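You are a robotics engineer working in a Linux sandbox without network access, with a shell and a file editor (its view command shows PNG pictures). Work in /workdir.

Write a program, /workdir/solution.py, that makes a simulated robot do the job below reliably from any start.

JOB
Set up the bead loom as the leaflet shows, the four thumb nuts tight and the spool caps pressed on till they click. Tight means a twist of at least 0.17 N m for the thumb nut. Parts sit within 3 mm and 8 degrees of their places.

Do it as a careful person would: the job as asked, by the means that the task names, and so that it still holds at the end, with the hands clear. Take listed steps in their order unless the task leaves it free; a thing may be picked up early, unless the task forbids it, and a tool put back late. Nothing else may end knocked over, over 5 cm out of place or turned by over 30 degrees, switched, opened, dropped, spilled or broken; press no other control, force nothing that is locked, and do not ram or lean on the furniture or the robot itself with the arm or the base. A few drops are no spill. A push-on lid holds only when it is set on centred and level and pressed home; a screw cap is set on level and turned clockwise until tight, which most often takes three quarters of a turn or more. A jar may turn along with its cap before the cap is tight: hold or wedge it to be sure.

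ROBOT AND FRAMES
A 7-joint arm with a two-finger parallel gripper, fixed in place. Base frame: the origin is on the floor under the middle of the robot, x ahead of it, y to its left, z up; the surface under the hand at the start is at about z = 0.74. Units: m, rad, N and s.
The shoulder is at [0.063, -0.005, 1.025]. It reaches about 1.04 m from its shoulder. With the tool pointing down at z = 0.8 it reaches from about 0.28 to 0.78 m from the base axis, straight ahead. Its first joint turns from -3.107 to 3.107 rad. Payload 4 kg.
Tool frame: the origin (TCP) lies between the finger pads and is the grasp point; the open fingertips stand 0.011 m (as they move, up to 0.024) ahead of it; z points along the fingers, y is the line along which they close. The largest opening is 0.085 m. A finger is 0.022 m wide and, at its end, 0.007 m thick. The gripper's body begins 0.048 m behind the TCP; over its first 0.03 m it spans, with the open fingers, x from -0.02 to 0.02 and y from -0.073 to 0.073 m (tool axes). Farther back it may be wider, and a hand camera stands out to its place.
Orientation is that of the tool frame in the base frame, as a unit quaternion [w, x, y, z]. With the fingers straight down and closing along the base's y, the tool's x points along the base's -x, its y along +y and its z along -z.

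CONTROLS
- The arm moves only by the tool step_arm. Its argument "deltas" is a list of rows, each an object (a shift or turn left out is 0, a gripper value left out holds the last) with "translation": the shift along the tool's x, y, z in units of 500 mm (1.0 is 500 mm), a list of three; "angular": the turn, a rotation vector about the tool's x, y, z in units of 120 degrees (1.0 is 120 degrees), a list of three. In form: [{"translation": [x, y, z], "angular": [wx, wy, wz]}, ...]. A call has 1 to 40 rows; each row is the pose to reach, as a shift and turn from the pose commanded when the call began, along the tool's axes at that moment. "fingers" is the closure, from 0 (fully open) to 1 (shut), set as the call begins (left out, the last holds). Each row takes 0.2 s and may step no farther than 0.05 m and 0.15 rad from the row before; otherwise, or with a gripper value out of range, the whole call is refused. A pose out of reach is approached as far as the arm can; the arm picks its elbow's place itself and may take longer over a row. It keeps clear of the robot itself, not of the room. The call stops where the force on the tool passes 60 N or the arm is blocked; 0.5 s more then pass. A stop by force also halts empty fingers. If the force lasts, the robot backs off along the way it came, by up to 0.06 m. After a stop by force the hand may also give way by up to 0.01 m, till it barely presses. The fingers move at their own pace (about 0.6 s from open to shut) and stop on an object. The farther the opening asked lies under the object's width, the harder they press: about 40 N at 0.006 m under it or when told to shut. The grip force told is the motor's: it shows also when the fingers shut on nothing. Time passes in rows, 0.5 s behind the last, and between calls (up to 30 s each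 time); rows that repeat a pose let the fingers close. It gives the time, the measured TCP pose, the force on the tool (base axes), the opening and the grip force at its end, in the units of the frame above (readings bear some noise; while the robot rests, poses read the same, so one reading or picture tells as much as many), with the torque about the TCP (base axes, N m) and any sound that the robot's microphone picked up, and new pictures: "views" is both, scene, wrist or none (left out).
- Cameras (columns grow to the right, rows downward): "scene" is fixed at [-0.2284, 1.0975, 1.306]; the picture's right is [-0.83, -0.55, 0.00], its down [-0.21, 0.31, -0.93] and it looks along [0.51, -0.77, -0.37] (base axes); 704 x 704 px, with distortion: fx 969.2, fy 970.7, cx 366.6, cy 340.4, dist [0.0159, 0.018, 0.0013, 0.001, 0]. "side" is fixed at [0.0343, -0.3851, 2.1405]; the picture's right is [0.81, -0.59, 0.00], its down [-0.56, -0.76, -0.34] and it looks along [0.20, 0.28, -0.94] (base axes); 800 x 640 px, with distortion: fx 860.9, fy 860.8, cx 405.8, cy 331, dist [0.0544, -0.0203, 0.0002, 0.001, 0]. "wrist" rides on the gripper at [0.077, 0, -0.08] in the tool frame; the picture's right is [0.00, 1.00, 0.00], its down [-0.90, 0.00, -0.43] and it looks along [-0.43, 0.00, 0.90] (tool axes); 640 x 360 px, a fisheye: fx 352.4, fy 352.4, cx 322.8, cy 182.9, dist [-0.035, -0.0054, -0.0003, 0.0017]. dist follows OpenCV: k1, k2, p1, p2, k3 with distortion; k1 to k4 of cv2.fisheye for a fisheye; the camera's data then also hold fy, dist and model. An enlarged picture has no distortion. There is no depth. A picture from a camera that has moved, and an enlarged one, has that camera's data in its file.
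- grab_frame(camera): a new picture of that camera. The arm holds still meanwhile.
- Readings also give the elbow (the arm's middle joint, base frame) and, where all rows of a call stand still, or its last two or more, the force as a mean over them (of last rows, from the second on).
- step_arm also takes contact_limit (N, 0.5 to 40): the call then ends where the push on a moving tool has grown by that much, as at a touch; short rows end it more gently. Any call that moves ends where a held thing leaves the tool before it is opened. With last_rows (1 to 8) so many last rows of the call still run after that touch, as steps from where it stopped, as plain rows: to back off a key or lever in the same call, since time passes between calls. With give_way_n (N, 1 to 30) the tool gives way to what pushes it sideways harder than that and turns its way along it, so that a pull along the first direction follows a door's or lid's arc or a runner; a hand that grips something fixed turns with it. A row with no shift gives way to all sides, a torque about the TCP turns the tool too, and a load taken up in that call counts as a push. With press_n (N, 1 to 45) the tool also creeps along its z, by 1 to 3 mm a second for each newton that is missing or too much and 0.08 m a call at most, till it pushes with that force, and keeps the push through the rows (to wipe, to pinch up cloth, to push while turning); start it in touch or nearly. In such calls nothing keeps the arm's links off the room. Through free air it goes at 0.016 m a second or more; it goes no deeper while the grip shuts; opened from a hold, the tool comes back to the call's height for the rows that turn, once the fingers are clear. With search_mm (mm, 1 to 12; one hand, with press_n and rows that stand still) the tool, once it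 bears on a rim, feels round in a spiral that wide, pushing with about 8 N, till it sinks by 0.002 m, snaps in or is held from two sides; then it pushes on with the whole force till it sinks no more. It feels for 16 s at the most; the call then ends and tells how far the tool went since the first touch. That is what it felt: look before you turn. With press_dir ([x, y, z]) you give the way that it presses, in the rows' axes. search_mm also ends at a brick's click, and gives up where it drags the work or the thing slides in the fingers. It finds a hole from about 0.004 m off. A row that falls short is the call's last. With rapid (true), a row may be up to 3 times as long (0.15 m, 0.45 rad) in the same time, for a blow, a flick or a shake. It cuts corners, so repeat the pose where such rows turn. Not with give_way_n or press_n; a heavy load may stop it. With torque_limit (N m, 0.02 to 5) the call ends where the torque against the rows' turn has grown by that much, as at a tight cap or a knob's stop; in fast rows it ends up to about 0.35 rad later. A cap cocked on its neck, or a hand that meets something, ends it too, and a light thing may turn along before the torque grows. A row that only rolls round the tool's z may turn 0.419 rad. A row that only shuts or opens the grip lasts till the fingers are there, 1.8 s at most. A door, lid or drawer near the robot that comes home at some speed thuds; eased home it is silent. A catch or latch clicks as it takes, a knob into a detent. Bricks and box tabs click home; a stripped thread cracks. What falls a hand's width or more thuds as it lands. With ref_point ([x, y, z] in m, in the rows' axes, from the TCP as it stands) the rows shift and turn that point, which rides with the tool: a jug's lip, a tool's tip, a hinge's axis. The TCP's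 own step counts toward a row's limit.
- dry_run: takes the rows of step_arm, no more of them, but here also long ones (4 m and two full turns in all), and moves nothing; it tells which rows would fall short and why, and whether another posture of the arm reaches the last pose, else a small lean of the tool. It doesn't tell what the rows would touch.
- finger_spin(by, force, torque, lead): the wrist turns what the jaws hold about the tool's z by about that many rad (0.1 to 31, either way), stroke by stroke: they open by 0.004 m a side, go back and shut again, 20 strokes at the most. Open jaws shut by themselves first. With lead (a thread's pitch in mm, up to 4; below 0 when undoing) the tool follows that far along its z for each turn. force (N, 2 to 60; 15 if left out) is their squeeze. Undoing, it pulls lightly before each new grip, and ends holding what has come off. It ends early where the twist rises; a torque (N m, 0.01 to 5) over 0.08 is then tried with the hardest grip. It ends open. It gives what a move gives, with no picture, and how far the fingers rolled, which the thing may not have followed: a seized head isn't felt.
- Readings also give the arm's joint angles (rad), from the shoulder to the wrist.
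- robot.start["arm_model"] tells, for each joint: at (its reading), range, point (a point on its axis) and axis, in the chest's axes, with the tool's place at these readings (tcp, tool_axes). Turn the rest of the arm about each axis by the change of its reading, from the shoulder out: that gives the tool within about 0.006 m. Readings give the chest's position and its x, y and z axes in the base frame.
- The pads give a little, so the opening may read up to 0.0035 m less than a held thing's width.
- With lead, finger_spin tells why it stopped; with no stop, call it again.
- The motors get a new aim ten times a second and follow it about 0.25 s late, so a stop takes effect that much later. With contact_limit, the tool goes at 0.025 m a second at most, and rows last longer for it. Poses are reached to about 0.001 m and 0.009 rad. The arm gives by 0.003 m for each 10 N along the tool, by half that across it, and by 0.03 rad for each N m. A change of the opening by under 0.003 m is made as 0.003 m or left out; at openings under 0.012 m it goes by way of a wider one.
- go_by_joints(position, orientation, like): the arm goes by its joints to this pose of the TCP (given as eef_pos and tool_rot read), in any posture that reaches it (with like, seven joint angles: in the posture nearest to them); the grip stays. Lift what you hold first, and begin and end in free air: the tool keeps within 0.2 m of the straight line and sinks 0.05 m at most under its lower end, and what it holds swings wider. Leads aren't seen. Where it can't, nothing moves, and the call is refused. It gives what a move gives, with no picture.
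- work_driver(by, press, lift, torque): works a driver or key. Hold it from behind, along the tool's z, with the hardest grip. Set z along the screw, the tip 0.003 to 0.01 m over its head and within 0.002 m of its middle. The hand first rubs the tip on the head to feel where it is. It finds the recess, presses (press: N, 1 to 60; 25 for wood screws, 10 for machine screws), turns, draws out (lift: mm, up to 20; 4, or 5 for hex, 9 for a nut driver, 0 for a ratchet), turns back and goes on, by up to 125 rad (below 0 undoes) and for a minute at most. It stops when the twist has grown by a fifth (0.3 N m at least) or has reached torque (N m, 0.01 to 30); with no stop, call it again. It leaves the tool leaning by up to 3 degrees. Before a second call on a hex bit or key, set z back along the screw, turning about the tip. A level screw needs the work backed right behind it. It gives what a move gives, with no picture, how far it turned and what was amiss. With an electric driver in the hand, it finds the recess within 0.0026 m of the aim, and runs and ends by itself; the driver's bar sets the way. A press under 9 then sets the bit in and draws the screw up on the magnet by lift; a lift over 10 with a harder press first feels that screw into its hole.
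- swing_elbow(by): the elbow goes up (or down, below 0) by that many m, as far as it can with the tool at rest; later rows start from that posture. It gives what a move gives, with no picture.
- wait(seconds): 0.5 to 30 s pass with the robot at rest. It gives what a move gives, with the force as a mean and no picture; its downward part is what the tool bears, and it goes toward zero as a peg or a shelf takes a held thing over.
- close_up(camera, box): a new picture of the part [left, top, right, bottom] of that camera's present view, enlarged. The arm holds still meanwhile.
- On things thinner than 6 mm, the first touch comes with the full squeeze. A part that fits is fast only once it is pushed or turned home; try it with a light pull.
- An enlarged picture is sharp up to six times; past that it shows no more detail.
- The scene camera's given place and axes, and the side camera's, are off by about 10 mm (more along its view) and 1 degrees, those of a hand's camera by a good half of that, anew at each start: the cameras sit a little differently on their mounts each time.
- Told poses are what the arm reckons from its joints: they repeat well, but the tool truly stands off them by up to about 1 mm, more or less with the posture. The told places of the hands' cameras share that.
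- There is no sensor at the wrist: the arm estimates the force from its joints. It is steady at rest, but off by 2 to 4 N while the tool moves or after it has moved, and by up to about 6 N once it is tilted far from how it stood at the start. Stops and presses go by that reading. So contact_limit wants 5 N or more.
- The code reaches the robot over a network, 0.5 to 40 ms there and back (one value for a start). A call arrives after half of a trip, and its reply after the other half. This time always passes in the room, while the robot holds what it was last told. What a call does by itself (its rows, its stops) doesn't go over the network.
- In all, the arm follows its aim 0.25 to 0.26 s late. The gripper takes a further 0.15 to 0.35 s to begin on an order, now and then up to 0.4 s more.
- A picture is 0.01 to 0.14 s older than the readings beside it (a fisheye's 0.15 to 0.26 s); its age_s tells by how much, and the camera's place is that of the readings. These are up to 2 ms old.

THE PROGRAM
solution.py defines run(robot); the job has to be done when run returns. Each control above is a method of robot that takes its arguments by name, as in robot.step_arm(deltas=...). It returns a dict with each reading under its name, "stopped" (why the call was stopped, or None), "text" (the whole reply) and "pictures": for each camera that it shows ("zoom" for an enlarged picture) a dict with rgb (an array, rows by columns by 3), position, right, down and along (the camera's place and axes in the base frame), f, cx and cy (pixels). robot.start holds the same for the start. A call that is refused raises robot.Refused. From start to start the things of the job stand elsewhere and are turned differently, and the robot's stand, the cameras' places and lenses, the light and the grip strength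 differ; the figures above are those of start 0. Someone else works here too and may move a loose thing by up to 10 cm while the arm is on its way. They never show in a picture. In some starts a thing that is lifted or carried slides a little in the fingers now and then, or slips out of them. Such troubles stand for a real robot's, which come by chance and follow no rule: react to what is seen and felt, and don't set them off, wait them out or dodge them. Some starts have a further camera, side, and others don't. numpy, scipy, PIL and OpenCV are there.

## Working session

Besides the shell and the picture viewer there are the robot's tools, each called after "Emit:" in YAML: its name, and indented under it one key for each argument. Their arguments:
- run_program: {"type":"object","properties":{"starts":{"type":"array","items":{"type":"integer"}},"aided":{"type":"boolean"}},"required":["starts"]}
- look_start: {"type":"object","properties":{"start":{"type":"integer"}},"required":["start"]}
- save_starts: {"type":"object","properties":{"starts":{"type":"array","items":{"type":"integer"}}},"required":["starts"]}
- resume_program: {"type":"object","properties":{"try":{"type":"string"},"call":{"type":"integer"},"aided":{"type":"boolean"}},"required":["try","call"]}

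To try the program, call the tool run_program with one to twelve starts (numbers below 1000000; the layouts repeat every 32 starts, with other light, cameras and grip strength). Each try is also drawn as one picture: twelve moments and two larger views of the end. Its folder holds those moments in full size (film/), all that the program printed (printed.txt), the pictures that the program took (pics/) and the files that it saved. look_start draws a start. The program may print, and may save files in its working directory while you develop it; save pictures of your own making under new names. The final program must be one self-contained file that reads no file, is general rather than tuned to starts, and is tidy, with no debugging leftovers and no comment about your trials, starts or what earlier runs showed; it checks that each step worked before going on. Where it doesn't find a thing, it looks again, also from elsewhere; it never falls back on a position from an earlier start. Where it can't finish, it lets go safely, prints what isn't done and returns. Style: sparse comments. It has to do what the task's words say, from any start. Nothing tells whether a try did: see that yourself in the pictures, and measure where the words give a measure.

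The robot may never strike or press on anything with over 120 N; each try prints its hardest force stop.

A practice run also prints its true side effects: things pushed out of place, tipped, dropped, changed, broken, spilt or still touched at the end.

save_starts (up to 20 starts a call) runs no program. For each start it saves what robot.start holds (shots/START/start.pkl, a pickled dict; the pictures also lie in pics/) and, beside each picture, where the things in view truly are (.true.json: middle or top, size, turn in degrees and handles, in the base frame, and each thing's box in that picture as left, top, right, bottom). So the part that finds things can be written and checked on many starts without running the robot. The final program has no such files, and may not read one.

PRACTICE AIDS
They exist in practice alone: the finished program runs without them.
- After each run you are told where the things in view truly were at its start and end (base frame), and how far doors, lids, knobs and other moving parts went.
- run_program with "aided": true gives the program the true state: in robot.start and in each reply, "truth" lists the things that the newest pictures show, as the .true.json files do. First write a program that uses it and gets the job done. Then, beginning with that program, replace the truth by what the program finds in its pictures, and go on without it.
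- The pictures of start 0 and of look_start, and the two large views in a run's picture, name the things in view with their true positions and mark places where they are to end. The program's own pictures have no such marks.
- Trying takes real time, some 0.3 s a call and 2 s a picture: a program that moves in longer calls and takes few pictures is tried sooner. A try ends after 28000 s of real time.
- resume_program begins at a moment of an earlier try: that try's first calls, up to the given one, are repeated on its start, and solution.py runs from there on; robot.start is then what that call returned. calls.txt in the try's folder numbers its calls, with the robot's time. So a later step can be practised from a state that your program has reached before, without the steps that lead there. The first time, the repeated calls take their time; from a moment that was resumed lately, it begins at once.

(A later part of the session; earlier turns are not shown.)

```bash
cd /workdir; cat src/55_plan.py src/60_job.py
```

```text
# ---------------------------------------------------------------- choosing grasps, places and ways

def seat_at(x, y, z, rot=None):
    return frame(np.array([x, y, z]) * MM, rot)


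class Grip:
    """Two opposite sides of a part: the axis between them, their distance, and where (mm) the pads can bear."""

    def __init__(self, axis, width, x=(0, 0), y=(0, 0), z=(0, 0)):
        self.axis, self.width = axis, width * MM
        flat = sum(low < high for low, high in (x, y, z)) > 1
        self.points = np.array(list(itertools.product(*(spread(*ends, 3 if flat else 1) for ends in (x, y, z))))) * MM


class Handling:
    """How a kind is held and fitted. The first grip is the one for fitting, with the fingertips at tip (mm) in
    the part's frame. travel is the way from the mouth to the seat; the last proud mm of it take screwing or
    pressing. rests tells, for the sides that it can rest on, how many moves it then still needs; it falls onto
    such a side from a lean of up to settles degrees. alike holds the turns that leave it the same."""

    def __init__(self, seats, travel, grips, tip, rests, settles, alike, approach=-EZ, alongs=(0,), leans=(0,), proud=0):
        self.seats, self.travel, self.proud, self.grips, self.rests = seats, travel * MM, proud * MM, grips, rests
        self.width, self.settles, self.alike = grips[0].width, settles * DEG, alike
        self.variants = list(itertools.product(alongs, (0, 2), leans))
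        rot = np.array([np.cross(EY, approach), EY, approach]).T
        self.grasp = frame(np.array(tip) * MM - finger_tip(self.width) * approach, rot)


ROUND = spins(np.arange(0, 360, 5) * DEG)
EITHER_END = np.vstack([ROUND, ROUND @ frame(rot=turn(EX * np.pi))])
ENDS_APART = [(-EZ, 0), (EX, 1), (-EX, 1), (EY, 1), (-EY, 1), (EZ, 2)]
CHEEK_TOP = SLOT_FLOOR + 60


def spool_handling(pin):
    return Handling([seat_at(*pin, BED_TOP + 16)], PIN_TOP - BED_TOP,
                    [Grip(EY, 26.5, z=(-15, 15)), Grip(EZ, 32, (-9, 9), (-9, 9))], (0, 0, -2),
                    ENDS_APART[:5] + [(EZ, 0)], 14, EITHER_END)


def tin_handling(well):
    return Handling([seat_at(*well, WELL_FLOOR + 11)], BED_TOP - WELL_FLOOR,
                    [Grip(EY, 38.2, z=(-10, 10)), Grip(EZ, 22, (-12, 12), (-12, 12))], (0, 0, -3), ENDS_APART, 20, ROUND)


# In the leaflet's order.
HANDLING = {
    CHEEK: Handling([seat_at(x + 10 * np.sign(x), y, CHEEK_TOP - 30, turn(EZ * np.pi * (x < 0))) for x, y in RODS],
                    ROD_TOP - SLOT_FLOOR,
                    [Grip(EY, 16, x=(-24, 24), z=(-28, 28)), Grip(EX, 52, y=(-7.5, 7.5), z=(-28, 28)),
                     Grip(EZ, 60, (-24, 6), (-7.5, 7.5))], (-4, 0, 8), ENDS_APART, 0, spins([0.0]),
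                    alongs=(0, -12, 10), leans=(0, -6, 6, -12, 12)),
    ROLLER: Handling([seat_at(x, 0, CHEEK_TOP - 12, turn(EY * -90 * DEG) @ turn(EX * 90 * DEG)) for x in (-137, 137)], 16,
                     [Grip(EY, 22, z=(-20, 20))], (-6, 0, 0), [(side, 0) for side in (EX, -EX, EY, -EY)], 0, EITHER_END, -EX,
                     alongs=(0, -10, 10)),
    BRIDGE: Handling([seat_at(x, 0, CHEEK_TOP + 6, turn(EZ * 90 * DEG)) for x in (-115, 115)], ROD_TOP - CHEEK_TOP,
                     [Grip(EY, 18, x=(-42, 42), z=(-6, 6)), Grip(EZ, 16, (-24, 24), (-3, 3))], (0, 0, -3),
                     ENDS_APART[:1] + ENDS_APART[3:], 5, spins([0, np.pi]), alongs=(0, -10, 10)),
    NUT: Handling([seat_at(*rod, CHEEK_TOP + 20) for rod in RODS], ROD_TOP - CHEEK_TOP - 12,
                  [Grip(EY, 25.8, z=(-1, 7)), Grip(EZ, 16, (-6, 6), (-6, 6))], (0, 0, -1.8), ENDS_APART, 18, ROUND, proud=5.7),
    BLACK_SPOOL: spool_handling(PINS[0]),
    WHITE_SPOOL: spool_handling(PINS[1]),
    CAP: Handling([seat_at(*pin, BED_TOP + 40.5) for pin in PINS], PIN_TOP - BED_TOP - 33.5,
                  [Grip(EY, 16, z=(-7, 4)), Grip(EZ, 14, (-4.5, 4.5), (-4.5, 4.5))], (0, 0, -3.5), ENDS_APART, 20, ROUND, proud=1.6),
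    TEAL_TIN: tin_handling(WELLS[0]),
    RED_TIN: tin_handling(WELLS[1])}

CLEARANCES = np.array([12, 8, 5]) * MM
RELEASE, YAW_STEP = 8 * MM, 0.1
CARRY_HEIGHT, FLIGHT_HEIGHT, SAFE_HEIGHT = 30 * MM, 80 * MM, 180 * MM


class Grasp:
    """pose is the part's pose, and hold the tool's pose in that frame. A direct grasp serves for fitting the part."""

    def __init__(self, pose, hold, width, opening, worth, direct=False):
        self.pose, self.hold, self.width, self.opening, self.worth, self.direct = pose, hold, width, opening, worth, direct


def way_out(tools):
    """Upward, but square to the line along which the fingers close."""
    closing = tools[..., :3, 1]
    return unit(EZ - closing * closing[..., 2:])


def raised(tools, ways):
    return frames(tools[:, :3, 3] + ways, tools[:, :3, :3])


def lean_of(tools):
    return np.arccos(np.clip(-tools[..., 2, 2], -1, 1))


class Planner:
    def __init__(self, kinematics, scene, random, without=None):
        self.kinematics, self.scene, self.random = kinematics, scene, random
        self.space = Space(scene, without)

    def ease(self, tools, rise):
        """How well (0 to 1) the arm reaches the poses and the air above them; below 0 where it doesn't."""
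        room = np.minimum(*(self.kinematics.postures(poses)[1] for poses in (tools, raised(tools, rise * EZ))))
        return np.minimum(room - 0.03, 0.3) / 0.3

    def access(self, tools, width):
        """The worth of closing the fingers at each pose (-inf where there's no room), and the opening to come with."""
        worth, openings = np.full(len(tools), -np.inf), np.zeros(len(tools))
        ease = self.ease(tools, 0.07)
        free = np.flatnonzero(ease > 0)
        free = free[self.space.room(tools[free], hand_points(width)) > 0]
        for clearance in CLEARANCES:
            points = hand_points(width + clearance)
            room = np.min([self.space.room(raised(tools[free], rise * way_out(tools[free])), points) for rise in (0, 0.015, 0.04)], 0)
            value = np.where(room > 0, np.minimum(room, 4 * MM) / (3 * MM) + clearance / (5 * MM) + ease[free], -np.inf)
            openings[free[value > worth[free]]] = width + clearance
            worth[free] = np.maximum(worth[free], value)
        return worth - (lean_of(tools) / (50 * DEG)) ** 2, openings

    def seating(self, kind, seats, hold):
        """The best of the seats for a part that is held so: worth, seat, and the part's pose in the bed's frame."""
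        handling, best = HANDLING[kind], (-np.inf, None, None)
        for seat in seats:
            poses = seat @ handling.alike
            tools = self.scene.bed @ poses @ hold
            leans = lean_of(tools)
            poses, tools = (array[leans < min(leans.min() + 2 * DEG, 30 * DEG)] for array in (poses, tools))
            if len(tools):
                room = self.space.room(tools, hand_points(handling.width + RELEASE))
                ease = self.ease(tools, handling.travel + 0.02)
                joints = self.kinematics.postures(tools)[0]
                worth = np.minimum(room, 10 * MM) / (5 * MM) + ease - 0.15 * np.abs(joints[:, 6])
                worth[(room < -MM) | (ease < 0)] = -np.inf
                if worth.max() > best[0]:
                    best = worth.max(), seat, poses[worth.argmax()]
        return best

    def fitting_grasp(self, thing, seats):
        """A grasp with which the part can go straight to one of the seats, or None."""
        handling, best = HANDLING[thing.kind], None
        poses = thing.pose @ handling.alike
        for side, (along, back, lean) in itertools.product((0, np.pi), handling.variants):
            hold = handling.grasp @ frame(np.array([along, 0, -back]) * MM, turn(EY * lean * DEG) @ turn(EZ * side))
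            tools = poses @ hold
            worth, openings = self.access(tools, handling.width)
            worth += self.seating(thing.kind, seats, hold)[0] - 0.05 * abs(along) - 0.4 * back - 0.08 * abs(lean)
            worth -= 0.15 * np.abs(self.kinematics.postures(tools)[0][:, 6]) + 3 * np.abs(tools[:, 2, 1])
            worth[lean_of(tools) > 45 * DEG] = -np.inf
            k = np.argmax(worth + 0.05 * self.random.random(len(worth)))
            if worth[k] > (best.worth if best else -np.inf):
                best = Grasp(poses[k], hold, handling.width, openings[k], worth[k], True)
        return best

    def holds(self, thing, grip, count):
        """Random ways to take the part by that grip: the part's poses, the tool's in them, and how well they hold."""
        random, axis = self.random, thing.pose[:3, 2]
        yaws = random.uniform(0, 2 * np.pi, count) * thing.kind.turned
        if thing.kind.turned and abs(axis[2]) < 0.99:
            yaws[::2] = np.arctan2(thing.pose[2, 1], thing.pose[2, 0])
        poses = thing.pose @ spins(yaws)
        closing, down = grip.axis * random.choice([-1, 1], (count, 1)), -poses[:, 2, :3]
        down = unit(down - closing * dot(down, closing)[:, None])
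        lean = random.uniform(-62, 62, (count, 1)) * DEG
        z = down * np.cos(lean) + np.cross(closing, down) * np.sin(lean)
        x = np.cross(closing, z)
        tips = random.choice(grip.points, count) + (x * random.uniform(-9, 9, (count, 1)) + z * random.uniform(0, 14, (count, 1))) * MM
        depth = dot(tips, z)[:, None] - z @ grip.points.T
        inside = np.minimum(11 * MM - np.abs(x @ grip.points.T - dot(tips, x)[:, None]), np.minimum(depth, 37 * MM - depth))
        bearing = np.clip(inside / (4 * MM), 0, 1).sum(1)
        sunk, aside = (dot(tips, axis)[:, None] - axis @ thing.shape.rims.T for axis in (z, x))
        in_palm = (sunk > np.where(np.abs(aside) < 25 * MM, 38 * MM, 95 * MM)).any(1)
        keep = (bearing > 2.5) & (np.abs(dot(closing, poses[:, 2, :3])) < 0.6) & ~in_palm
        holds = frames(tips - finger_tip(grip.width) * z, np.stack([x, closing, z], -1))
        worth = 2.5 * np.minimum(bearing, 8) / 8 - norm(tips - 8 * MM * z) / 0.04 - 3 * np.abs(dot(closing, poses[:, 2, :3]))
        return poses[keep], holds[keep], worth[keep]

    def landings(self, thing, holds, width):
        """For each hold, the best way to set the part down: worth, pitch, the TCP's height and the moves left."""
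        handling, hand = HANDLING[thing.kind], hand_points(width)
        best = np.tile([-np.inf, 0, 0, 0], (len(holds), 1))
        for (side, moves), share in itertools.product(handling.rests, (0, 0.5, 1)):
            down = side @ holds[:, :3, :3]
            upright = np.arctan2(-down[:, 0], down[:, 2])
            pitch = upright - np.sign(upright) * np.minimum(np.abs(upright), share * handling.settles)
            fits = np.flatnonzero((np.abs(down[:, 1]) < 0.04) & (pitch > -46 * DEG) & (pitch < 60 * DEG))
            pitch = pitch[fits]
            down = np.stack([-np.sin(pitch), 0 * pitch, np.cos(pitch)], -1)
            inward = (holds[fits, :3, :3] @ down[..., None])[..., 0]
            part = (inward @ thing.shape.rims.T).max(1) - dot(inward, holds[fits, :3, 3])
            drop = np.maximum((down @ hand[:, :3].T + hand[:, 3]).max(1) + 0.3 * MM - part, 0)
            worth = -12 * moves - drop / (1.5 * MM) - 1.5 * share ** 2 - (pitch / (50 * DEG)) ** 2
            better = (worth > best[fits, 0]) & (drop < (1 * MM if thing.kind is CHEEK else 5 * MM))
            best[fits[better]] = np.stack([worth, pitch, part + drop, moves + 0 * pitch], -1)[better]
        return best

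    def spots(self, thing, hold, width, pitch, height, moves):
        """Tool poses, the best first, for setting the part down in a free place."""
        random, count, scene = self.random, 6000, self.scene
        radius, azimuth = random.uniform(0.36, 0.7, count), random.uniform(-75, 75, count) * DEG
        places = np.stack([radius * np.cos(azimuth), radius * np.sin(azimuth), 0 * radius], -1)
        floors = scene.floor[cells_of(places[:, None] + (thing.shape.radius + 12 * MM) * ROUND[::6, :3, 0])]
        places[:, 2] = TABLE + floors.max(1)
        free = self.space.gap(places + 1.5 * MM * EZ) - thing.shape.radius
        keep = (np.ptp(floors, axis=1) == 0) & (free > 10 * MM) & (places[:, 0] > scene.front + 0.1) & (np.abs(places[:, 1]) < 0.6)
        places, free = np.repeat(places[keep][:600], 4, 0), np.repeat(free[keep][:600], 4)
        rots = turns(EZ, random.uniform(0, 2 * np.pi, len(places))) @ pointing(0, pitch)
        tools = frames(places - (rots @ inv(hold)[:3, 3]) * [1, 1, 0] + (height + 0.2 * MM) * EZ, rots)
        room, ease = self.space.room(tools, hand_points(width + RELEASE)), self.ease(tools, 0.07)
        worth = np.minimum(free, 0.05) / 0.015 + np.minimum(room, 0.02) / 0.01 + 2 * ease - norm(places - thing.place) / 0.25
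        worth += np.minimum(places[:, 0] - scene.front, 0.2) / 0.05
        top = (rots @ hold[2, :3]) * [1, 1, 0] * (moves == 1)
        after = frames(places + 0.04 * EZ, turns(EZ, np.arctan2(-top[:, 1], -top[:, 0])) @ pointing(0, 45 * DEG * (moves == 1)))
        worth += 2 * self.ease(after, 0.07) + np.minimum(self.space.room(after, hand_points(width + RELEASE)), 0.01) / 0.005
        worth[(room < 2 * MM) | (ease < 0)] = -np.inf
        return [tools[k] for k in np.argsort(-worth)[:12] if np.isfinite(worth[k])]

    def moving_grasp(self, thing):
        """A grasp with which the part can be set down elsewhere, as near to upright as it can get, or None."""
        options = []
        for grip in 6 * HANDLING[thing.kind].grips:
            poses, holds, worth = self.holds(thing, grip, 2000)
            landings = self.landings(thing, holds, grip.width)
            access, openings = self.access(poses @ holds, grip.width)
            worth += access + landings[:, 0]
            options += [(Grasp(poses[k], holds[k], grip.width, openings[k], worth[k]), landings[k, 1:])
                        for k in np.argsort(-worth)[:2] if np.isfinite(worth[k])]
        options.sort(key=lambda option: -option[0].worth)
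        return next((grasp for grasp, landing in options if self.spots(thing, grasp.hold, grasp.width, *landing)), None)

    def shove(self, thing, around):
        """The start and the way of a push with the shut fingertips that brings the part to open ground, or None.
        around is the room that is left with the part in its place."""
        random, count, points = self.random, 3000, hand_points(0.0)
        rims = apply(thing.pose, thing.shape.rims)
        rims[:, 2] = rims[:, 2].min() + 2 * MM
        heads, rots = (turns(EZ, random.uniform(0, 2 * np.pi, count)) for _ in range(2))
        behind, ways = random.uniform(0.015, thing.shape.radius + 0.025, count), heads[..., 0] * random.uniform(0.03, 0.08, (count, 1))
        rots = rots @ pointing(0) @ turns(EY, random.uniform(-40, 40, count) * DEG)
        tools = frames(thing.place - heads[..., 0] * behind[:, None] - finger_tip(0.0) * rots[..., 2], rots)
        tools[:, 2, 3] = rims[0, 2] + MM - (rots[:, 2] @ points[:, :3].T).min(1)
        ends = thing.place + ways
        worth = np.minimum(self.space.gap(rims + ways[:, None]).min(1), 0.02) / 0.005 - behind / 0.01 - np.abs(norm(ends[:, :2]) - 0.55) / 0.02
< truncated lines 244-607 >
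...ose))
        if target is None:
            raise Trouble('no seat is in reach')
        mouth = shifted(self.scene.bed @ target @ inv(held.pose), handling.travel * EZ)
        least = (ROD_TOP + 12) * MM - apply(target, held.shape.rims)[:, 2].min() - handling.travel
        for rise in max(least, 0.02) + np.arange(0, 0.1, 0.01):
            stops = np.array([shifted(mouth, rise * EZ + side * mouth[:3, 1]) for side in (0.025, 0, -0.025)])
            if (self.planner().space.room(stops, self.outline(), 0.012) > 0.006).all():
                break
        sides = sorted(stops[::2], key=lambda stop: norm(stop[:3, 3] - arm.tool[:3, 3]))
        around = self.scene.bed[:3, 3] * EZ + mouth[:3, 3] * [1, 1, 0] + [0.1, 0.1, 0.06] * BALL + 0.06 * EZ
        self.go(sides[0])
        views = [arm.look(around, [(held.shape, held.pose)])]
        arm.line(sides[1], settle=2)
        views.append(arm.look(around, [(held.shape, held.pose)]))
        self.see_held()
        self.track_bed(views)
        _, _, target = self.planner().seating(held.kind, [target], inv(held.pose))
        if target is None:
            raise Trouble(f'the {held.kind.name} has slid too far in the fingers')
        mouth = shifted(self.scene.bed @ target @ inv(held.pose), handling.travel * EZ)
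        arm.line(shifted(mouth, rise * EZ))
        return target if self.come_to(shifted(mouth, 4 * MM * EZ)) else None

    def jiggle(self, pivot, radius):
        """Works the held part to and fro under a light push."""
        arm = self.arm
        start, lever = arm.aim, frame(pivot)
        phases = np.linspace(0, 4 * np.pi, 21)
        circles = [lever @ frame([size * np.cos(phase), size * np.sin(phase), -2.5 * MM], turn(EZ * 2 * DEG * np.sin(1.5 * phase)))
                   for phase, size in zip(phases, radius * np.sin(phases / 4) ** 2)]
        arm.follow([circle @ inv(lever) @ start for circle in circles], 1)

    def slide_home(self, target):
        """Lowers the held part into its seat. True if it got there."""
        arm, held, handling = self.arm, self.held, HANDLING[self.held.kind]
        home, above = shifted(self.scene.bed @ target, handling.proud * EZ), arm.aim
        left = (above @ held.pose)[2, 3] - home[2, 3]
        for _ in range(4):
            way = [left]
            while way[-1] > -1.5 * MM:
                careful = way[-1] < 7 * MM or way[-1] > handling.travel - handling.proud - 3 * MM
                way.append(way[-1] - (1.5 * MM if careful else 5 * MM))
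            start = frame([*above[:2, 3], arm.aim[2, 3]], above[:3, :3])
            arm.follow([shifted(start, (z - left) * EZ) for z in way[1:] or way], contact_limit=8)
            self.see_held()
            before, left = left, (arm.tool @ held.pose)[2, 3] - home[2, 3]
            at_mouth = left > handling.travel - handling.proud - 2 * MM
            if left < 2 * MM:
                return True
            if at_mouth and before - left < MM:
                return False
            self.jiggle(apply(home, [-10 * MM * (held.kind is CHEEK), 0, 0]), 2.5 * MM if at_mouth else 1.2 * MM)
            arm.rest()
            left = (arm.tool @ held.pose)[2, 3] - home[2, 3]
        return False

    def fit_held(self, seats):
        for _ in range(3):
            target = self.line_up(seats)
            self.clicks_spent = self.arm.clicks
            if target is not None and self.slide_home(target):
                return self.inspect(self.let_go())
            self.lift_clear()
        raise Trouble(f'the {self.held.kind.name} does not go in')

    def lift_clear(self):
        """Lifts the hand, and what it holds, above the rods."""
        arm = self.arm
        lowest = apply(arm.tool, self.outline()[:, :3])[:, 2].min()
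        arm.line(shifted(arm.aim, max(TABLE + (ROD_TOP + 15) * MM - lowest, 0.01) * EZ), 0.015)

    # ------------------------------------------------------------ securing

    def turning_room(self, thing, place, opening, most):
        """The upright tool pose at a place from which the hand can roll farthest, up to that angle, and how far."""
        tools, free = self.planner(thing).uprights(place, opening)
        if not free.any():
            raise Trouble(f'there is no room for the hand at the {thing.kind.name}')
        first, last = longest_run(free, round(most / YAW_STEP))
        return tools[first], YAW_STEP * (last - first)

    def run_down(self, nut, seat):
        """Runs the nut down its rod, stroke by stroke."""
        arm, handling = self.arm, HANDLING[NUT]
        opening, lowest = handling.width + 10 * MM, (self.scene.bed @ seat @ handling.grasp)[2, 3]
        start, stroke = self.turning_room(nut, np.r_[nut.place[:2], lowest], opening, 3.0)
        if stroke < 0.5:
            raise Trouble('there is no room to turn the nut')
        height = self.nut_heights.get(seat.tobytes(), handling.proud)
        left, stalls = height / PITCH * 2 * np.pi + 0.3, 0
        self.go(shifted(start, 0.03 * EZ), opening)
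        arm.rest()
        if self.feel_down(shifted(start, height * EZ)) > 2.5 * MM:
            raise Trouble('the fingers do not get round the nut')
        while left > 0.1 and stalls < 3:
            arm.rest()
            arm.line(shifted(start, min(left * PITCH / (2 * np.pi), height) * EZ), settle=1)
            arm.set_opening(0.0)
            if not self.grips(handling.width):
                raise Trouble('the nut is not between the fingers')
            asked = min(stroke, left)
            turned = arm.roll(asked, PITCH * asked / (2 * np.pi), torque_limit=0.3)
            arm.set_opening(opening)
            left, stalls = left - turned, stalls + 1 if turned < asked - 0.2 else 0
            self.nut_heights[seat.tobytes()] = max(left, 0) * PITCH / (2 * np.pi)
            if stalls and left < 1.5:
                break
            arm.roll(-turned)
        self.back_off(0.03)

    def twist_top(self, nut, seat):
        """Twists the nut with the fingertips pressed on its top. Gives the torque, and its height over the seat."""
        arm, home = self.arm, self.scene.bed @ seat
        top = np.r_[nut.place[:2], home[2, 3] + nut.shape.high[2] + finger_tip(TIPS_APART)]
        start, _ = self.turning_room(nut, top, TIPS_APART, 0.8)
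        self.go(shifted(start, 0.02 * EZ), TIPS_APART)
        unloaded = np.mean(arm.twist(24))
        arm.place_exactly(shifted(start, 9 * MM * EZ))
        idle = arm.force
        pressed = arm.bear_down(idle + 48 * EZ, top[2] - 5 * MM)
        torque = np.mean(arm.twist(30, idle + 48 * EZ)[12:]) - unloaded if pressed else 0.0
        height = arm.tool[2, 3] - top[2] + PAD_GIVE
        arm.ease_off(idle)
        self.back_off(0.03)
        if height < -3 * MM:
            raise Trouble('the fingertips missed the nut')
        return torque, height

    def tighten(self, nut, seat):
        """Screws the nut on. The pads may slip on its rim before it is tight, so the last twist is given from above.
        True if the nut is down and that twist was hard enough."""
        self.run_down(nut, seat)
        for _ in range(3):
            torque, height = self.twist_top(nut, seat)
            if not 0.5 * TIGHT < torque < TIGHT:
                break
        self.nut_heights[seat.tobytes()] = np.clip(height, 0.2 * MM, HANDLING[NUT].proud)
        nut.pose[2, 3] += height - self.height_over(nut, seat)
        return torque >= TIGHT and height < 1.8 * MM

    def press(self, cap, seat):
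        """Presses the cap down with the shut fingertips till it clicks. True if it is home."""
        arm = self.arm
        top = cap.place + (cap.shape.high[2] + finger_tip(0.0)) * EZ
        start, _ = self.turning_room(cap, top, 0.0, 0.0)
        self.go(shifted(start, 0.05 * EZ), 0.0)
        self.come_to(shifted(start, 3 * MM * EZ))
        idle = arm.force
        for force in (20, 35, 52):
            if not arm.bear_down(idle + force * EZ, top[2] - 7 * MM, True) or arm.clicks > self.clicks_spent:
                break
        clicked, self.clicks_spent = arm.clicks > self.clicks_spent, arm.clicks
        arm.ease_off(idle)
        self.back_off(0.06)
        self.inspect(cap)
        return self.sits_in(cap, seat) and (clicked or self.height_over(cap, seat) < 0.5 * MM)

    # ------------------------------------------------------------ the order of things

    def open_seats(self, kind):
        taken = [pose[:3, 3] for other, pose in (self.scene.fitted if self.scene else []) if other is kind]
        return [seat for seat in HANDLING[kind].seats if all(norm(seat[:3, 3] - place) > 0.02 for place in taken)]

    def next_kind(self):
        return next((kind for kind in HANDLING if self.open_seats(kind)), None)

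    def height_over(self, thing, seat):
        return thing.place[2] - (self.scene.bed @ seat)[2, 3]

    def sits_in(self, thing, seat):
        """A nut or cap counts as soon as it is on its rod, since lifting it might lift the bed."""
        handling = HANDLING[thing.kind]
        off = inv(self.scene.bed) @ thing.pose
        shift = off[:3, 3] - seat[:3, 3]
        if handling.proud:
            return norm(shift[:2]) < 5 * MM and -5 * MM < shift[2] < handling.proud + 5 * MM
        alike = np.einsum('kij,ij->k', (seat @ handling.alike)[:, :3, :3], off[:3, :3]).max()
        return norm(shift[:2]) < 2.9 * MM and abs(shift[2]) < 2.2 * MM and alike > 1 + 2 * np.cos(6 * DEG)

    def best_grasp(self, things, seats):
        """The part that is best taken now and its grasp: straight to one of the seats if that can be."""
        for plan in (lambda planner, thing: seats and planner.fitting_grasp(thing, seats), Planner.moving_grasp):
            options = [(thing, grasp) for thing in things for grasp in [plan(self.planner(thing), thing)] if grasp]
            if options:
                return max(options, key=lambda option: option[1].worth)
        return None, None

    def seat_of(self, thing):
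        return next((seat for seat in self.open_seats(thing.kind) if self.sits_in(thing, seat)), None)

    def secure(self, thing, seat):
        if not HANDLING[thing.kind].proud or (self.tighten if thing.kind is NUT else self.press)(thing, seat):
            self.scene.loose.remove(thing)
            self.scene.fitted.append((thing.kind, seat))

    def carry(self, thing, seats):
        """Takes the part to one of the seats, or else to a better place. False if it can't be grasped."""
        self.inspect(thing)
        if self.seat_of(thing) is not None:
            return True
        grasp = self.best_grasp([thing], seats)[1]
        if grasp and self.pick(thing, grasp):
            if grasp.direct:
                self.fit_held(seats)
            else:
                self.see_held()
                self.set_down()
        return grasp is not None

    def advance(self, kind):
        """Brings one part of that kind a step nearer to being fitted, or takes what hinders that out of the way."""
        scene, seats = self.scene, self.open_seats(kind)
        things = [thing for thing in scene.loose if thing.kind is kind]
        for thing in things:
            if self.seat_of(thing) is not None:
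                return self.secure(thing, self.seat_of(thing))
        if not things:
            raise Trouble(f'no {kind.name} is in sight')
        movable = [thing for thing in scene.loose if self.seat_of(thing) is None]
        stray = self.best_grasp([thing for thing in movable if scene.on_bed(thing.place)], [])[0]
        thing = stray or self.best_grasp(things, seats)[0] or things[0]
        if not self.carry(thing, seats if thing.kind is kind else []):
            near = [other for other in movable if other is not thing and gap_between(thing, other) < 0.03]
            neighbour = self.best_grasp(near, [])[0]
            if neighbour:
                self.carry(neighbour, [])
            else:
                self.shove(thing)

    def look_over(self):
        """Makes sure that the parts that no rod holds are still in their seats."""
        scene = self.scene
        for entry in [entry for entry in scene.fitted if entry[0] in (ROLLER, TEAL_TIN, RED_TIN)]:
            thing = Thing(entry[0], scene.bed @ entry[1])
            scene.fitted = [other for other in scene.fitted if other is not entry]
            scene.loose.append(thing)
            self.inspect(thing)
            if self.sits_in(thing, entry[1]):
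                self.secure(thing, entry[1])

    def get_clear(self):
        """Brings the hand up into free air and puts down what it holds."""
        arm = self.arm
        arm.rest()
        if not self.held:
            arm.set_opening(min(arm.opening + RELEASE, FULL_OPENING))
        if self.scene:
            self.lift_clear()
        if self.held:
            self.set_down()

    def work(self):
        """Goes through the steps. After any trouble it looks the table over and goes on."""
        tries, most, lost, looked_over = 0, 0, True, False
        while tries < PATIENCE and not looked_over:
            tries += 1
            try:
                if lost:
                    self.get_clear()
                    self.survey()
                    lost = False
                elif self.next_kind():
                    self.advance(self.next_kind())
                    lost = tries % 8 == 0
                else:
                    self.look_over()
                    looked_over, lost = not self.next_kind(), True
            except (Trouble, self.arm.robot.Refused, np.linalg.LinAlgError) as trouble:
                print(f'Looking again: {trouble}.')
                lost = True
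            if self.scene and len(self.scene.fitted) > most:
                tries, most = 0, len(self.scene.fitted)

    def lay_down(self):
        if self.held:
            self.feel_down(shifted(self.arm.aim, (TABLE - self.arm.aim[2, 3]) * EZ))
            self.let_go()

    def withdraw(self):
        self.arm.line(shifted(self.arm.aim, max(1.0 - self.arm.aim[2, 3], 0.01) * EZ), settle=2)

    def finish(self):
        """Leaves the hand empty and clear, and tells what isn't done."""
        for step in (self.get_clear, self.lay_down, self.withdraw):
            try:
                step()
            except (Trouble, self.arm.robot.Refused) as trouble:
                print(f'Ending: {trouble}.')
        left = [f'{len(self.open_seats(kind))} x {kind.name}' for kind in HANDLING if self.open_seats(kind)]
        print('Not done: ' + ', '.join(left) + '.' if left else 'The loom is set up.')


def longest_run(free, most):
    """The ends of the longest run of free places, cut down to that length, and as near to the middle as can be."""
    runs = [(first, last) for first in range(len(free)) for last in range(first, min(first + most + 1, len(free)))
            if free[first:last + 1].all()]
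    return max(runs, key=lambda run: (run[1] - run[0], -abs(sum(run) + 1 - len(free))), default=(0, 0))


def run(robot):
    job = Job(robot)
    job.work()
    job.finish()
```

```bash
cd /workdir; sed -n 236,314p src/55_plan.py; sed -n 1,140p src/60_job.py
```

```text
        rims[:, 2] = rims[:, 2].min() + 2 * MM
        heads, rots = (turns(EZ, random.uniform(0, 2 * np.pi, count)) for _ in range(2))
        behind, ways = random.uniform(0.015, thing.shape.radius + 0.025, count), heads[..., 0] * random.uniform(0.03, 0.08, (count, 1))
        rots = rots @ pointing(0) @ turns(EY, random.uniform(-40, 40, count) * DEG)
        tools = frames(thing.place - heads[..., 0] * behind[:, None] - finger_tip(0.0) * rots[..., 2], rots)
        tools[:, 2, 3] = rims[0, 2] + MM - (rots[:, 2] @ points[:, :3].T).min(1)
        ends = thing.place + ways
        worth = np.minimum(self.space.gap(rims + ways[:, None]).min(1), 0.02) / 0.005 - behind / 0.01 - np.abs(norm(ends[:, :2]) - 0.55) / 0.02
        free = np.flatnonzero((np.minimum(self.ease(tools, 0.05), self.ease(raised(tools, ways), 0.05)) > 0) & (ends[:, 0] > self.scene.front + 0.06))
        for share in (0.3, 0.65, 1):
            free = free[(self.space.gap(rims + share * ways[free, None]) > 0).all(1)]
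            free = free[self.space.room(raised(tools[free], share * ways[free]), points) > MM]
        free = free[around.room(tools[free], points) > MM]
        return max(((tools[k], ways[k], worth[k]) for k in free), key=lambda option: option[2], default=None)

    def uprights(self, place, opening):
        """Tool poses all round, straight down at a place, and which of them have room."""
        yaws = np.arctan2(place[1], place[0]) + YAW_STEP * np.arange(24, -25, -1)
        tools = frames(np.tile(place, (len(yaws), 1)), turns(EZ, yaws) @ pointing(0))
        return tools, (self.space.room(tools, hand_points(opening)) > MM) & (self.ease(tools, 0.03) > 0)

    def vantages(self, arm, target, earlier, points):
        """Tool poses, the best first, from which the camera sees the target from a new side."""
        random, count = self.random, 5000
        azimuth = np.arctan2(target[1], target[0])
        leans = random.normal(size=(count, 3)) * [6, 4, 0] - EY * random.uniform(0, 45, (count, 1)) * (random.random((count, 1)) < 0.5)
        rots = turn(EZ * azimuth) @ turns(leans * DEG, np.ones(count)) @ turns(EZ, random.uniform(-np.pi, np.pi, count)) @ pointing(0)
        local = unit(np.stack([random.uniform(-0.55, 0.55, count), random.uniform(-0.3, 0, count), np.ones(count)], -1))
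        sights, distance = (rots @ arm.eye[:3, :3] @ local[..., None])[..., 0], random.uniform(0.17, 0.36, count)
        eyes = target - sights * distance[:, None]
        tools = frames(eyes - rots @ arm.eye[:3, 3], rots)
        joints, ease = self.kinematics.postures(tools)[0], self.ease(tools, 0.01)
        rows = np.maximum(norm(tools[:, :3, 3] - arm.tool[:3, 3]) / ROW_SHIFT, np.abs(joints - arm.joints)[:, 4:].max(1) / ROW_TURN)
        cost = 0.2 * rows + distance / 0.025 - ease + 3 * np.abs(np.arccos(-sights[:, 2]) - 30 * DEG)
        keep = (ease > 0.1) & (sights[:, 2] < -0.6)
        for view in earlier:
            keep &= sights @ unit(target - view.pose[:3, 3]) < np.cos(38 * DEG)
        order = np.flatnonzero(keep)[np.argsort(cost[keep])]
        for k in order[self.space.room(tools[order], points, 0.02) > 0.015]:
            yield tools[k], eyes[k]

    def skim(self, stops, points, height):
        """For each stop, how low the tool may be if the points are to keep that height and clear everything."""
        poses = self.kinematics.poses_at(stops)
        ends = poses[[0, -1]]
        off = np.array([norm((poses - end)[:, :2, 3]) + 0.1 * norm((poses - end)[:, :3, 0]) for end in ends])
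        needed = np.minimum(np.min(self.space.room(ends, points)[:, None] - 2 * MM + 0.3 * off, 0), 0.012)
        under = np.minimum(0.5 * off.min(0), 0.018)
        bottoms = stops[:, 2] + (points[:, :3] @ poses[:, 2, :3].T).min(0)
        rise = np.minimum(np.min(bottoms[[0, -1], None] + 0.6 * off, 0), TABLE + height) - bottoms
        blocked = self.space.room(poses, points, under - rise) < needed
        for step in 0.16 / 2 ** np.arange(6):
            rise[blocked] += step * (self.space.room(poses[blocked], points, (under - rise - step)[blocked]) < needed[blocked])
        return stops[:, 2] + rise + 5 * MM * blocked

    def way(self, first, last, radius, points, height, load):
        """The cost and the stops of a way that swings round at that radius. A load stays low and away from the
        table's edge, so that it doesn't get lost should it slip."""
        vias = [first + share * (last - first) for share in (0.12, 0.88)]
        stops = self.kinematics.paced([first, *(np.r_[radius or via[0], via[1:]] for via in vias), last], 0.35)
        least = np.maximum(self.skim(stops, points, height), stops[:, 2] * (load is None))
        order = np.arange(len(stops))
        stops[:, 2] = (least - 0.02 * np.abs(order[:, None] - order)).max(1)
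        stops = self.kinematics.paced([first, *stops, last], 0.35)
        if load is None:
            return len(stops), stops
        x, _, z = (self.kinematics.poses_at(stops) @ load.pose)[:, :3, 3].T
        return np.sum(0.05 + np.exp((self.scene.front - x) / (z - TABLE + 0.02))), stops

    def route(self, arm, goal, points, load):
        """Rows that bring the tool to the goal clear of everything, or None."""
        first, last = arm.ends(goal)
        for height in (CARRY_HEIGHT if load else FLIGHT_HEIGHT, SAFE_HEIGHT):
            ways = [self.way(first, last, radius, points, height, load) for radius in (None, 0.42, 0.5, 0.58, 0.66)]
            for _, stops in sorted(ways, key=lambda way: way[0]):
                rows = self.kinematics.rows_along(stops, 0.5 if load else 1.0)
                if self.kinematics.trace(arm.joints, rows) is not None:
                    return rows
        return None


# ---------------------------------------------------------------- the job

SURVEY_HEIGHT, SURVEY_SHIFTS = 1.10, (0.0, 0.04, -0.04, 0.08)
PATIENCE = 30
SQUEEZE = 7 * MM
PITCH = HANDLING[NUT].proud / 6
TIGHT, TIPS_APART, PAD_GIVE = 0.23, 6 * MM, 1.6 * MM
BALL = np.array(list(itertools.product((-1, 1), repeat=3))) * 0.75
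SLIDES = list(itertools.product(np.arange(-9, 10, 3) * MM, np.arange(-8, 13, 4) * MM, np.arange(-24, 25, 8) * DEG))


class Trouble(Exception):
    """Something isn't as expected, so the table has to be looked over again."""


class Job:
    def __init__(self, robot):
        self.arm = Arm(robot, self.watch_hold)
        self.random = np.random.default_rng(0)
        self.scene = self.held = None
        self.calibrated, self.surveys, self.clicks_spent = False, 0, 0
        self.planners, self.nut_heights = {}, {}

    # ------------------------------------------------------------ moving

    def planner(self, without=None):
        scene = self.scene
        key = b''.join(pose.round(3).tobytes() for _, pose in scene.solids(without=without))
        if key not in self.planners:
            self.planners = dict(list(self.planners.items())[-1:])
            self.planners[key] = Planner(self.arm.kinematics, scene, self.random, without)
        return self.planners[key]

    def outline(self, opening=None):
        """Points of the hand and of what it holds."""
        points = [hand_points(width) for width in (self.arm.opening, opening) if width is not None]
        if self.held:
            rims = apply(self.held.pose, self.held.shape.rims)
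            points.append(np.c_[rims, np.full(len(rims), MM)])
        return np.vstack(points)

    def grips(self, width):
        return -4 * MM < self.arm.opening - width < 2 * MM

    def watch_hold(self):
        if self.held and self.arm.opening < self.held.width - 4 * MM:
            name, self.held = self.held.kind.name, None
            raise Trouble(f'the {name} slipped out of the fingers')

    def renew_grip(self):
        if self.held and 'left the tool' in self.arm.reading['text']:
            self.arm.set_opening(self.held.width - SQUEEZE)

    def try_going(self, goal, opening=None):
        """False if no free way leads to the goal."""
        arm, fingers = self.arm, {} if opening is None else dict(fingers=closure(opening))
        for _ in range(3):
            if abs(arm.joints[2]) > 0.6:
                arm.call('swing_elbow', by=0.3)
            rows = self.planner().route(arm, goal, self.outline(opening), self.held)
            if rows is None:
                return False
            arrived = arm.follow(rows, 2, **fingers)
            stopped = arm.reading['stopped']
            self.renew_grip()
            if arrived:
                return True
            if stopped and 'left the tool' not in stopped:
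                break
            arm.rest()
        raise Trouble('a move fell short')

    def go(self, goal, opening=None):
        if not self.try_going(goal, opening):
            raise Trouble('no free way')

    def feel_down(self, goal, limit=6):
        """Goes gently toward the goal. Tells how far above it the tool ends."""
        self.arm.line(goal, 0.005, contact_limit=limit)
        return self.arm.tool[2, 3] - goal[2, 3]

    def come_to(self, goal):
        """Goes gently down to a pose, and exactly so. False if something is in the way."""
        arrived = any(self.feel_down(goal) < 1.5 * MM for _ in range(2))
        if arrived:
            self.arm.place_exactly(goal)
        return arrived

    def back_off(self, by=0.05):
        self.arm.line(shifted(self.arm.aim, by * way_out(self.arm.aim)), 0.015)

    def let_go(self):
        """Opens the fingers and leaves the part where it is."""
        arm, held = self.arm, self.held
        arm.rest()
        thing = Thing(held.kind, arm.tool @ held.pose)
        arm.set_opening(min(arm.opening + RELEASE, FULL_OPENING))
        self.scene.loose.append(thing)
        self.held = None
        self.back_off()
        return thing

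    # ------------------------------------------------------------ looking

    def sweep(self, shift):
        arm, views = self.arm, []
        stops = [[0.52 + shift, side * azimuth * DEG, SURVEY_HEIGHT, 0, 0, side * 90 * DEG]
                 for side in (1, -1) for azimuth in np.linspace(62, -40, 6)]
        goals = arm.kinematics.poses_at(stops)
        if not (self.scene and self.try_going(goals[0], FULL_OPENING) and abs(arm.joints[2]) < 0.6):
            arm.line(shifted(arm.aim, (SURVEY_HEIGHT - arm.aim[2, 3]) * EZ), fingers=0.0)
            arm.unwind(goals[0])
        for goal in goals:
            arm.follow(arm.kinematics.rows_along(arm.ends(goal)), 2)
            views += [arm.close_up(box) for box in ([70, 0, 330, 260], [316, 0, 576, 260])]
        return views

    def circle_bed(self):
        arm, views = self.arm, []
        middle = self.scene.bed[:3, 3] + 0.03 * EZ
        for yaw, slant in ((-2.7, 35), (-1.5, 5), (-1.5, 38), (0.0, 0), (1.5, 38), (2.7, 5)):
            for distance in (0.36, 0.42):
                goal = arm.viewpoint(middle, distance, np.arctan2(middle[1], middle[0]) + yaw, slant * DEG)
                clear = self.planner().space.room(goal[None], self.outline(), 0.04)[0] > 0.04
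                if clear and arm.kinematics.postures(goal)[1] > 0.03 and self.try_going(goal):
                    views += [arm.close_up(box) for box in ([90, 0, 340, 250], [306, 0, 556, 250])]
                    break
        return views

    def survey(self):
        """Looks the whole table over, each time from another line."""
        self.surveys += 1
        wide = self.sweep(SURVEY_SHIFTS[(self.surveys - 1) % len(SURVEY_SHIFTS)])
        scene, before = Scene(wide), self.scene
        scene.find_table(wide)
        rough = scene.find_bed(wide)
        if self.calibrated:
            scene.bed, scene.fitted = before.bed, before.fitted
```

```bash
cd /workdir; sed -n 140,296p src/60_job.py
```

```text
            scene.bed, scene.fitted = before.bed, before.fitted
            poses = [before.bed] + [rough @ half for half in spins([0, np.pi]) if rough is not None]
            scene.follow_bed(poses, wide, [10, 10, 7, 5, 4, 3, 2, 1.5, 1])
        elif rough is None:
            raise Trouble('the bed is not in sight')
        else:
            scene.bed = rough
        scene.find_leaflet(wide)
        self.scene, self.planners = scene, {}
        views = wide + self.circle_bed()
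        if self.calibrated:
            self.track_bed(views)
        elif not scene.settle_bed(scene.bed, views):
            raise Trouble('the bed is not clear to see')
        self.calibrated = True
        scene.find_table(wide)
        scene.find_leaflet(wide)
        scene.find_mats(wide)
        scene.find_clutter(wide)
        self.find_seated(views)
        scene.find_parts(views)
        scene.find_clutter(wide)
        self.planners = {}

    def find_seated(self, views):
        """Looks for parts that sit in seats which aren't yet known to be taken."""
        scene, kind = self.scene, self.next_kind()
        scene.read(views, scene.things)
        for seat in self.open_seats(kind) if kind else []:
            thing = scene.confirm(kind, [shifted(scene.bed @ seat, rise * MM * EZ) for rise in (0, 2.5, 5)], views, scene.solids())
            if thing:
                scene.loose.append(thing)

    def views_around(self, thing):
        """Close pictures of a thing from two sides."""
        views, others = [], self.scene.solids(thing.place, thing)
        marks = thing.place + 0.5 * thing.shape.radius * BALL * [1, 1, 0.3]
        for _ in range(2):
            vantages = self.planner().vantages(self.arm, thing.place, views, self.outline())
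            for tool, eye in itertools.islice(vantages, 200):
                hidden = np.any([shape.hides(apply(inv(pose), eye), apply(inv(pose), marks), 0) for shape, pose in others], 0)
                if hidden.mean() < 0.3 and self.try_going(tool):
                    views.append(self.arm.look(thing.place + (thing.shape.radius + 22 * MM) * BALL))
                    break
        self.scene.read(views, [other for other in self.scene.things if other is not thing])
        return views

    def inspect(self, thing):
        """Finds a loose thing anew from close by."""
        scene, views = self.scene, self.views_around(thing)
        others, found = scene.solids(thing.place, thing), None
        if scene.on_bed(thing.place):
            homes = [scene.bed @ seat for seat in self.open_seats(thing.kind)]
            found = scene.confirm(thing.kind, [thing.pose] + [home for home in homes if norm(home[:3, 3] - thing.place) < 3 * MM], views, others)
        found = (found or scene.recognise(thing.kind, thing.place, views, others, thing.pose)
                 or best_of(scene.candidates(thing.kind, views, thing)))
        if found is None:
            raise Trouble(f'the {thing.kind.name} is not where it was')
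        thing.pose, thing.support = found.pose, found.support
        if scene.on_bed(thing.place):
            self.track_bed(views)

    def see_held(self):
        """Finds how the part lies between the fingers, where it may have slid."""
        held, shape = self.held, self.held.shape
        self.renew_grip()
        view = self.arm.look(apply(self.arm.tool @ held.pose, shape.rims * (1 + 8 * MM / shape.radius)))
        tool, others = view.tool, self.scene.solids(view.tool[:3, 3])
        firm = looseness(np.array([2, 0.3, 1]) * MM, [0.008, 0.06, 0.008], tool[:3, :3])

        def fitted(pose, reaches):
            pose = fit(shape, pose, [view], reaches, firm, others)
            return edge_support(shape, pose, [view], others)[0], pose

        found = [fitted(tool @ held.pose, [1.5, 1, 0.7, 0.5, 0.35, 0.3])]
        if found[0][0] < 0.72:
            pad = frame(0.015 * EZ)
            rough = [fitted(tool @ pad @ frame([x, 0, z], turn(EY * pitch)) @ inv(pad) @ held.pose, [2, 1.3, 0.8]) for x, z, pitch in SLIDES]
            for _, pose in sorted(rough, key=lambda pair: -pair[0])[:5]:
                support, pose = fitted(pose, [1, 0.7, 0.5, 0.35, 0.3])
                found.append((support - 0.04, pose))
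        held.support, pose = max(found, key=lambda pair: pair[0])
        if held.support < 0.42:
            raise Trouble(f'the {held.kind.name} is not clear to see in the fingers')
        held.pose = inv(tool) @ pose

    def track_bed(self, views):
        if not self.scene.follow_bed([self.scene.bed], views, [3, 2, 1.5, 1, 0.6, 0.4, 0.3]):
            raise Trouble('the bed is not where it was')

    # ------------------------------------------------------------ handling

    def pick(self, thing, grasp):
        arm, scene, shape = self.arm, self.scene, thing.shape
        way = way_out(grasp.pose @ grasp.hold)
        self.go(shifted(grasp.pose @ grasp.hold, 0.05 * way), grasp.opening)
        view = arm.look(thing.place + (shape.radius + 12 * MM) * BALL)
        others = scene.solids(thing.place, thing)
        pose = fit(shape, grasp.pose, [view], [2, 1.5, 1, 0.7, 0.5], looseness([1.5 * MM, 1.5 * MM, 0.6 * MM], 0.01), others)
        if edge_support(shape, pose, [view], others)[0] < 0.6 * thing.support:
            return False
        goal = pose @ grasp.hold
        arm.line(shifted(goal, 0.04 * way))
        if self.feel_down(goal) < 2.5 * MM:
            arm.set_opening(grasp.width - SQUEEZE)
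            if self.grips(grasp.width):
                scene.loose.remove(thing)
                self.held = Held(thing.kind, inv(grasp.hold), grasp.width)
                self.held.pose[::2, 3] = (inv(arm.tool) @ pose)[::2, 3]
                rods = TABLE + (ROD_TOP + 10) * MM - apply(pose, shape.rims)[:, 2].min()
                self.back_off(max(0.025, rods * scene.on_bed(thing.place)))
                return True
            arm.set_opening(grasp.opening)
        self.back_off()
        return False

    def set_down(self):
        """Sets the held part down in a free place, as near to upright as it can get."""
        arm, held = self.arm, self.held
        thing, hold = Thing(held.kind, arm.tool @ held.pose), inv(held.pose)
        worth, *landing = self.planner().landings(thing, hold[None], held.width)[0]
        if not np.isfinite(worth):
            landing = 0.0, self.outline()[:, 2].max(), 0
        for _ in range(4):
            spots = self.planner().spots(thing, hold, held.width, *landing)
            goal = next((spot for spot in spots if self.try_going(shifted(spot, 0.025 * EZ))), None)
            if goal is None:
                break
            arm.rest()
            if self.feel_down(goal) < 6 * MM or not np.isfinite(worth):
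                return self.let_go()
            stamp(self.scene.clutter, apply(goal, self.outline()[:, :3] * [1, 1, 0]), 0.04)
            self.planners = {}
            self.back_off()
        raise Trouble('there is no free place')

    def shove(self, thing):
        """Pushes a part that can't be grasped toward open ground."""
        option = self.planner(thing).shove(thing, self.planner().space)
        if option is None:
            raise Trouble(f'the {thing.kind.name} cannot be grasped')
        start, way, _ = option
        self.go(shifted(start, 0.04 * EZ), 0.0)
        if self.feel_down(start) < 3 * MM:
            self.arm.line(shifted(start, way), 0.005, contact_limit=10)
            thing.pose = shifted(thing.pose, (self.arm.tool - start)[:3, 3] * [0.9, 0.9, 0])
            self.arm.line(shifted(self.arm.aim, -3 * MM * unit(way)))
        self.back_off()

    def line_up(self, seats):
        """Brings the held part over the best of the seats. Gives its pose in that seat, in the bed's frame, or None
        if it meets something on the way."""
        arm, held, handling = self.arm, self.held, HANDLING[self.held.kind]
        _, _, target = self.planner().seating(held.kind, seats, inv(held.pose))
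        if target is None:
            raise Trouble('no seat is in reach')
        mouth = shifted(self.scene.bed @ target @ inv(held.pose), handling.travel * EZ)
```

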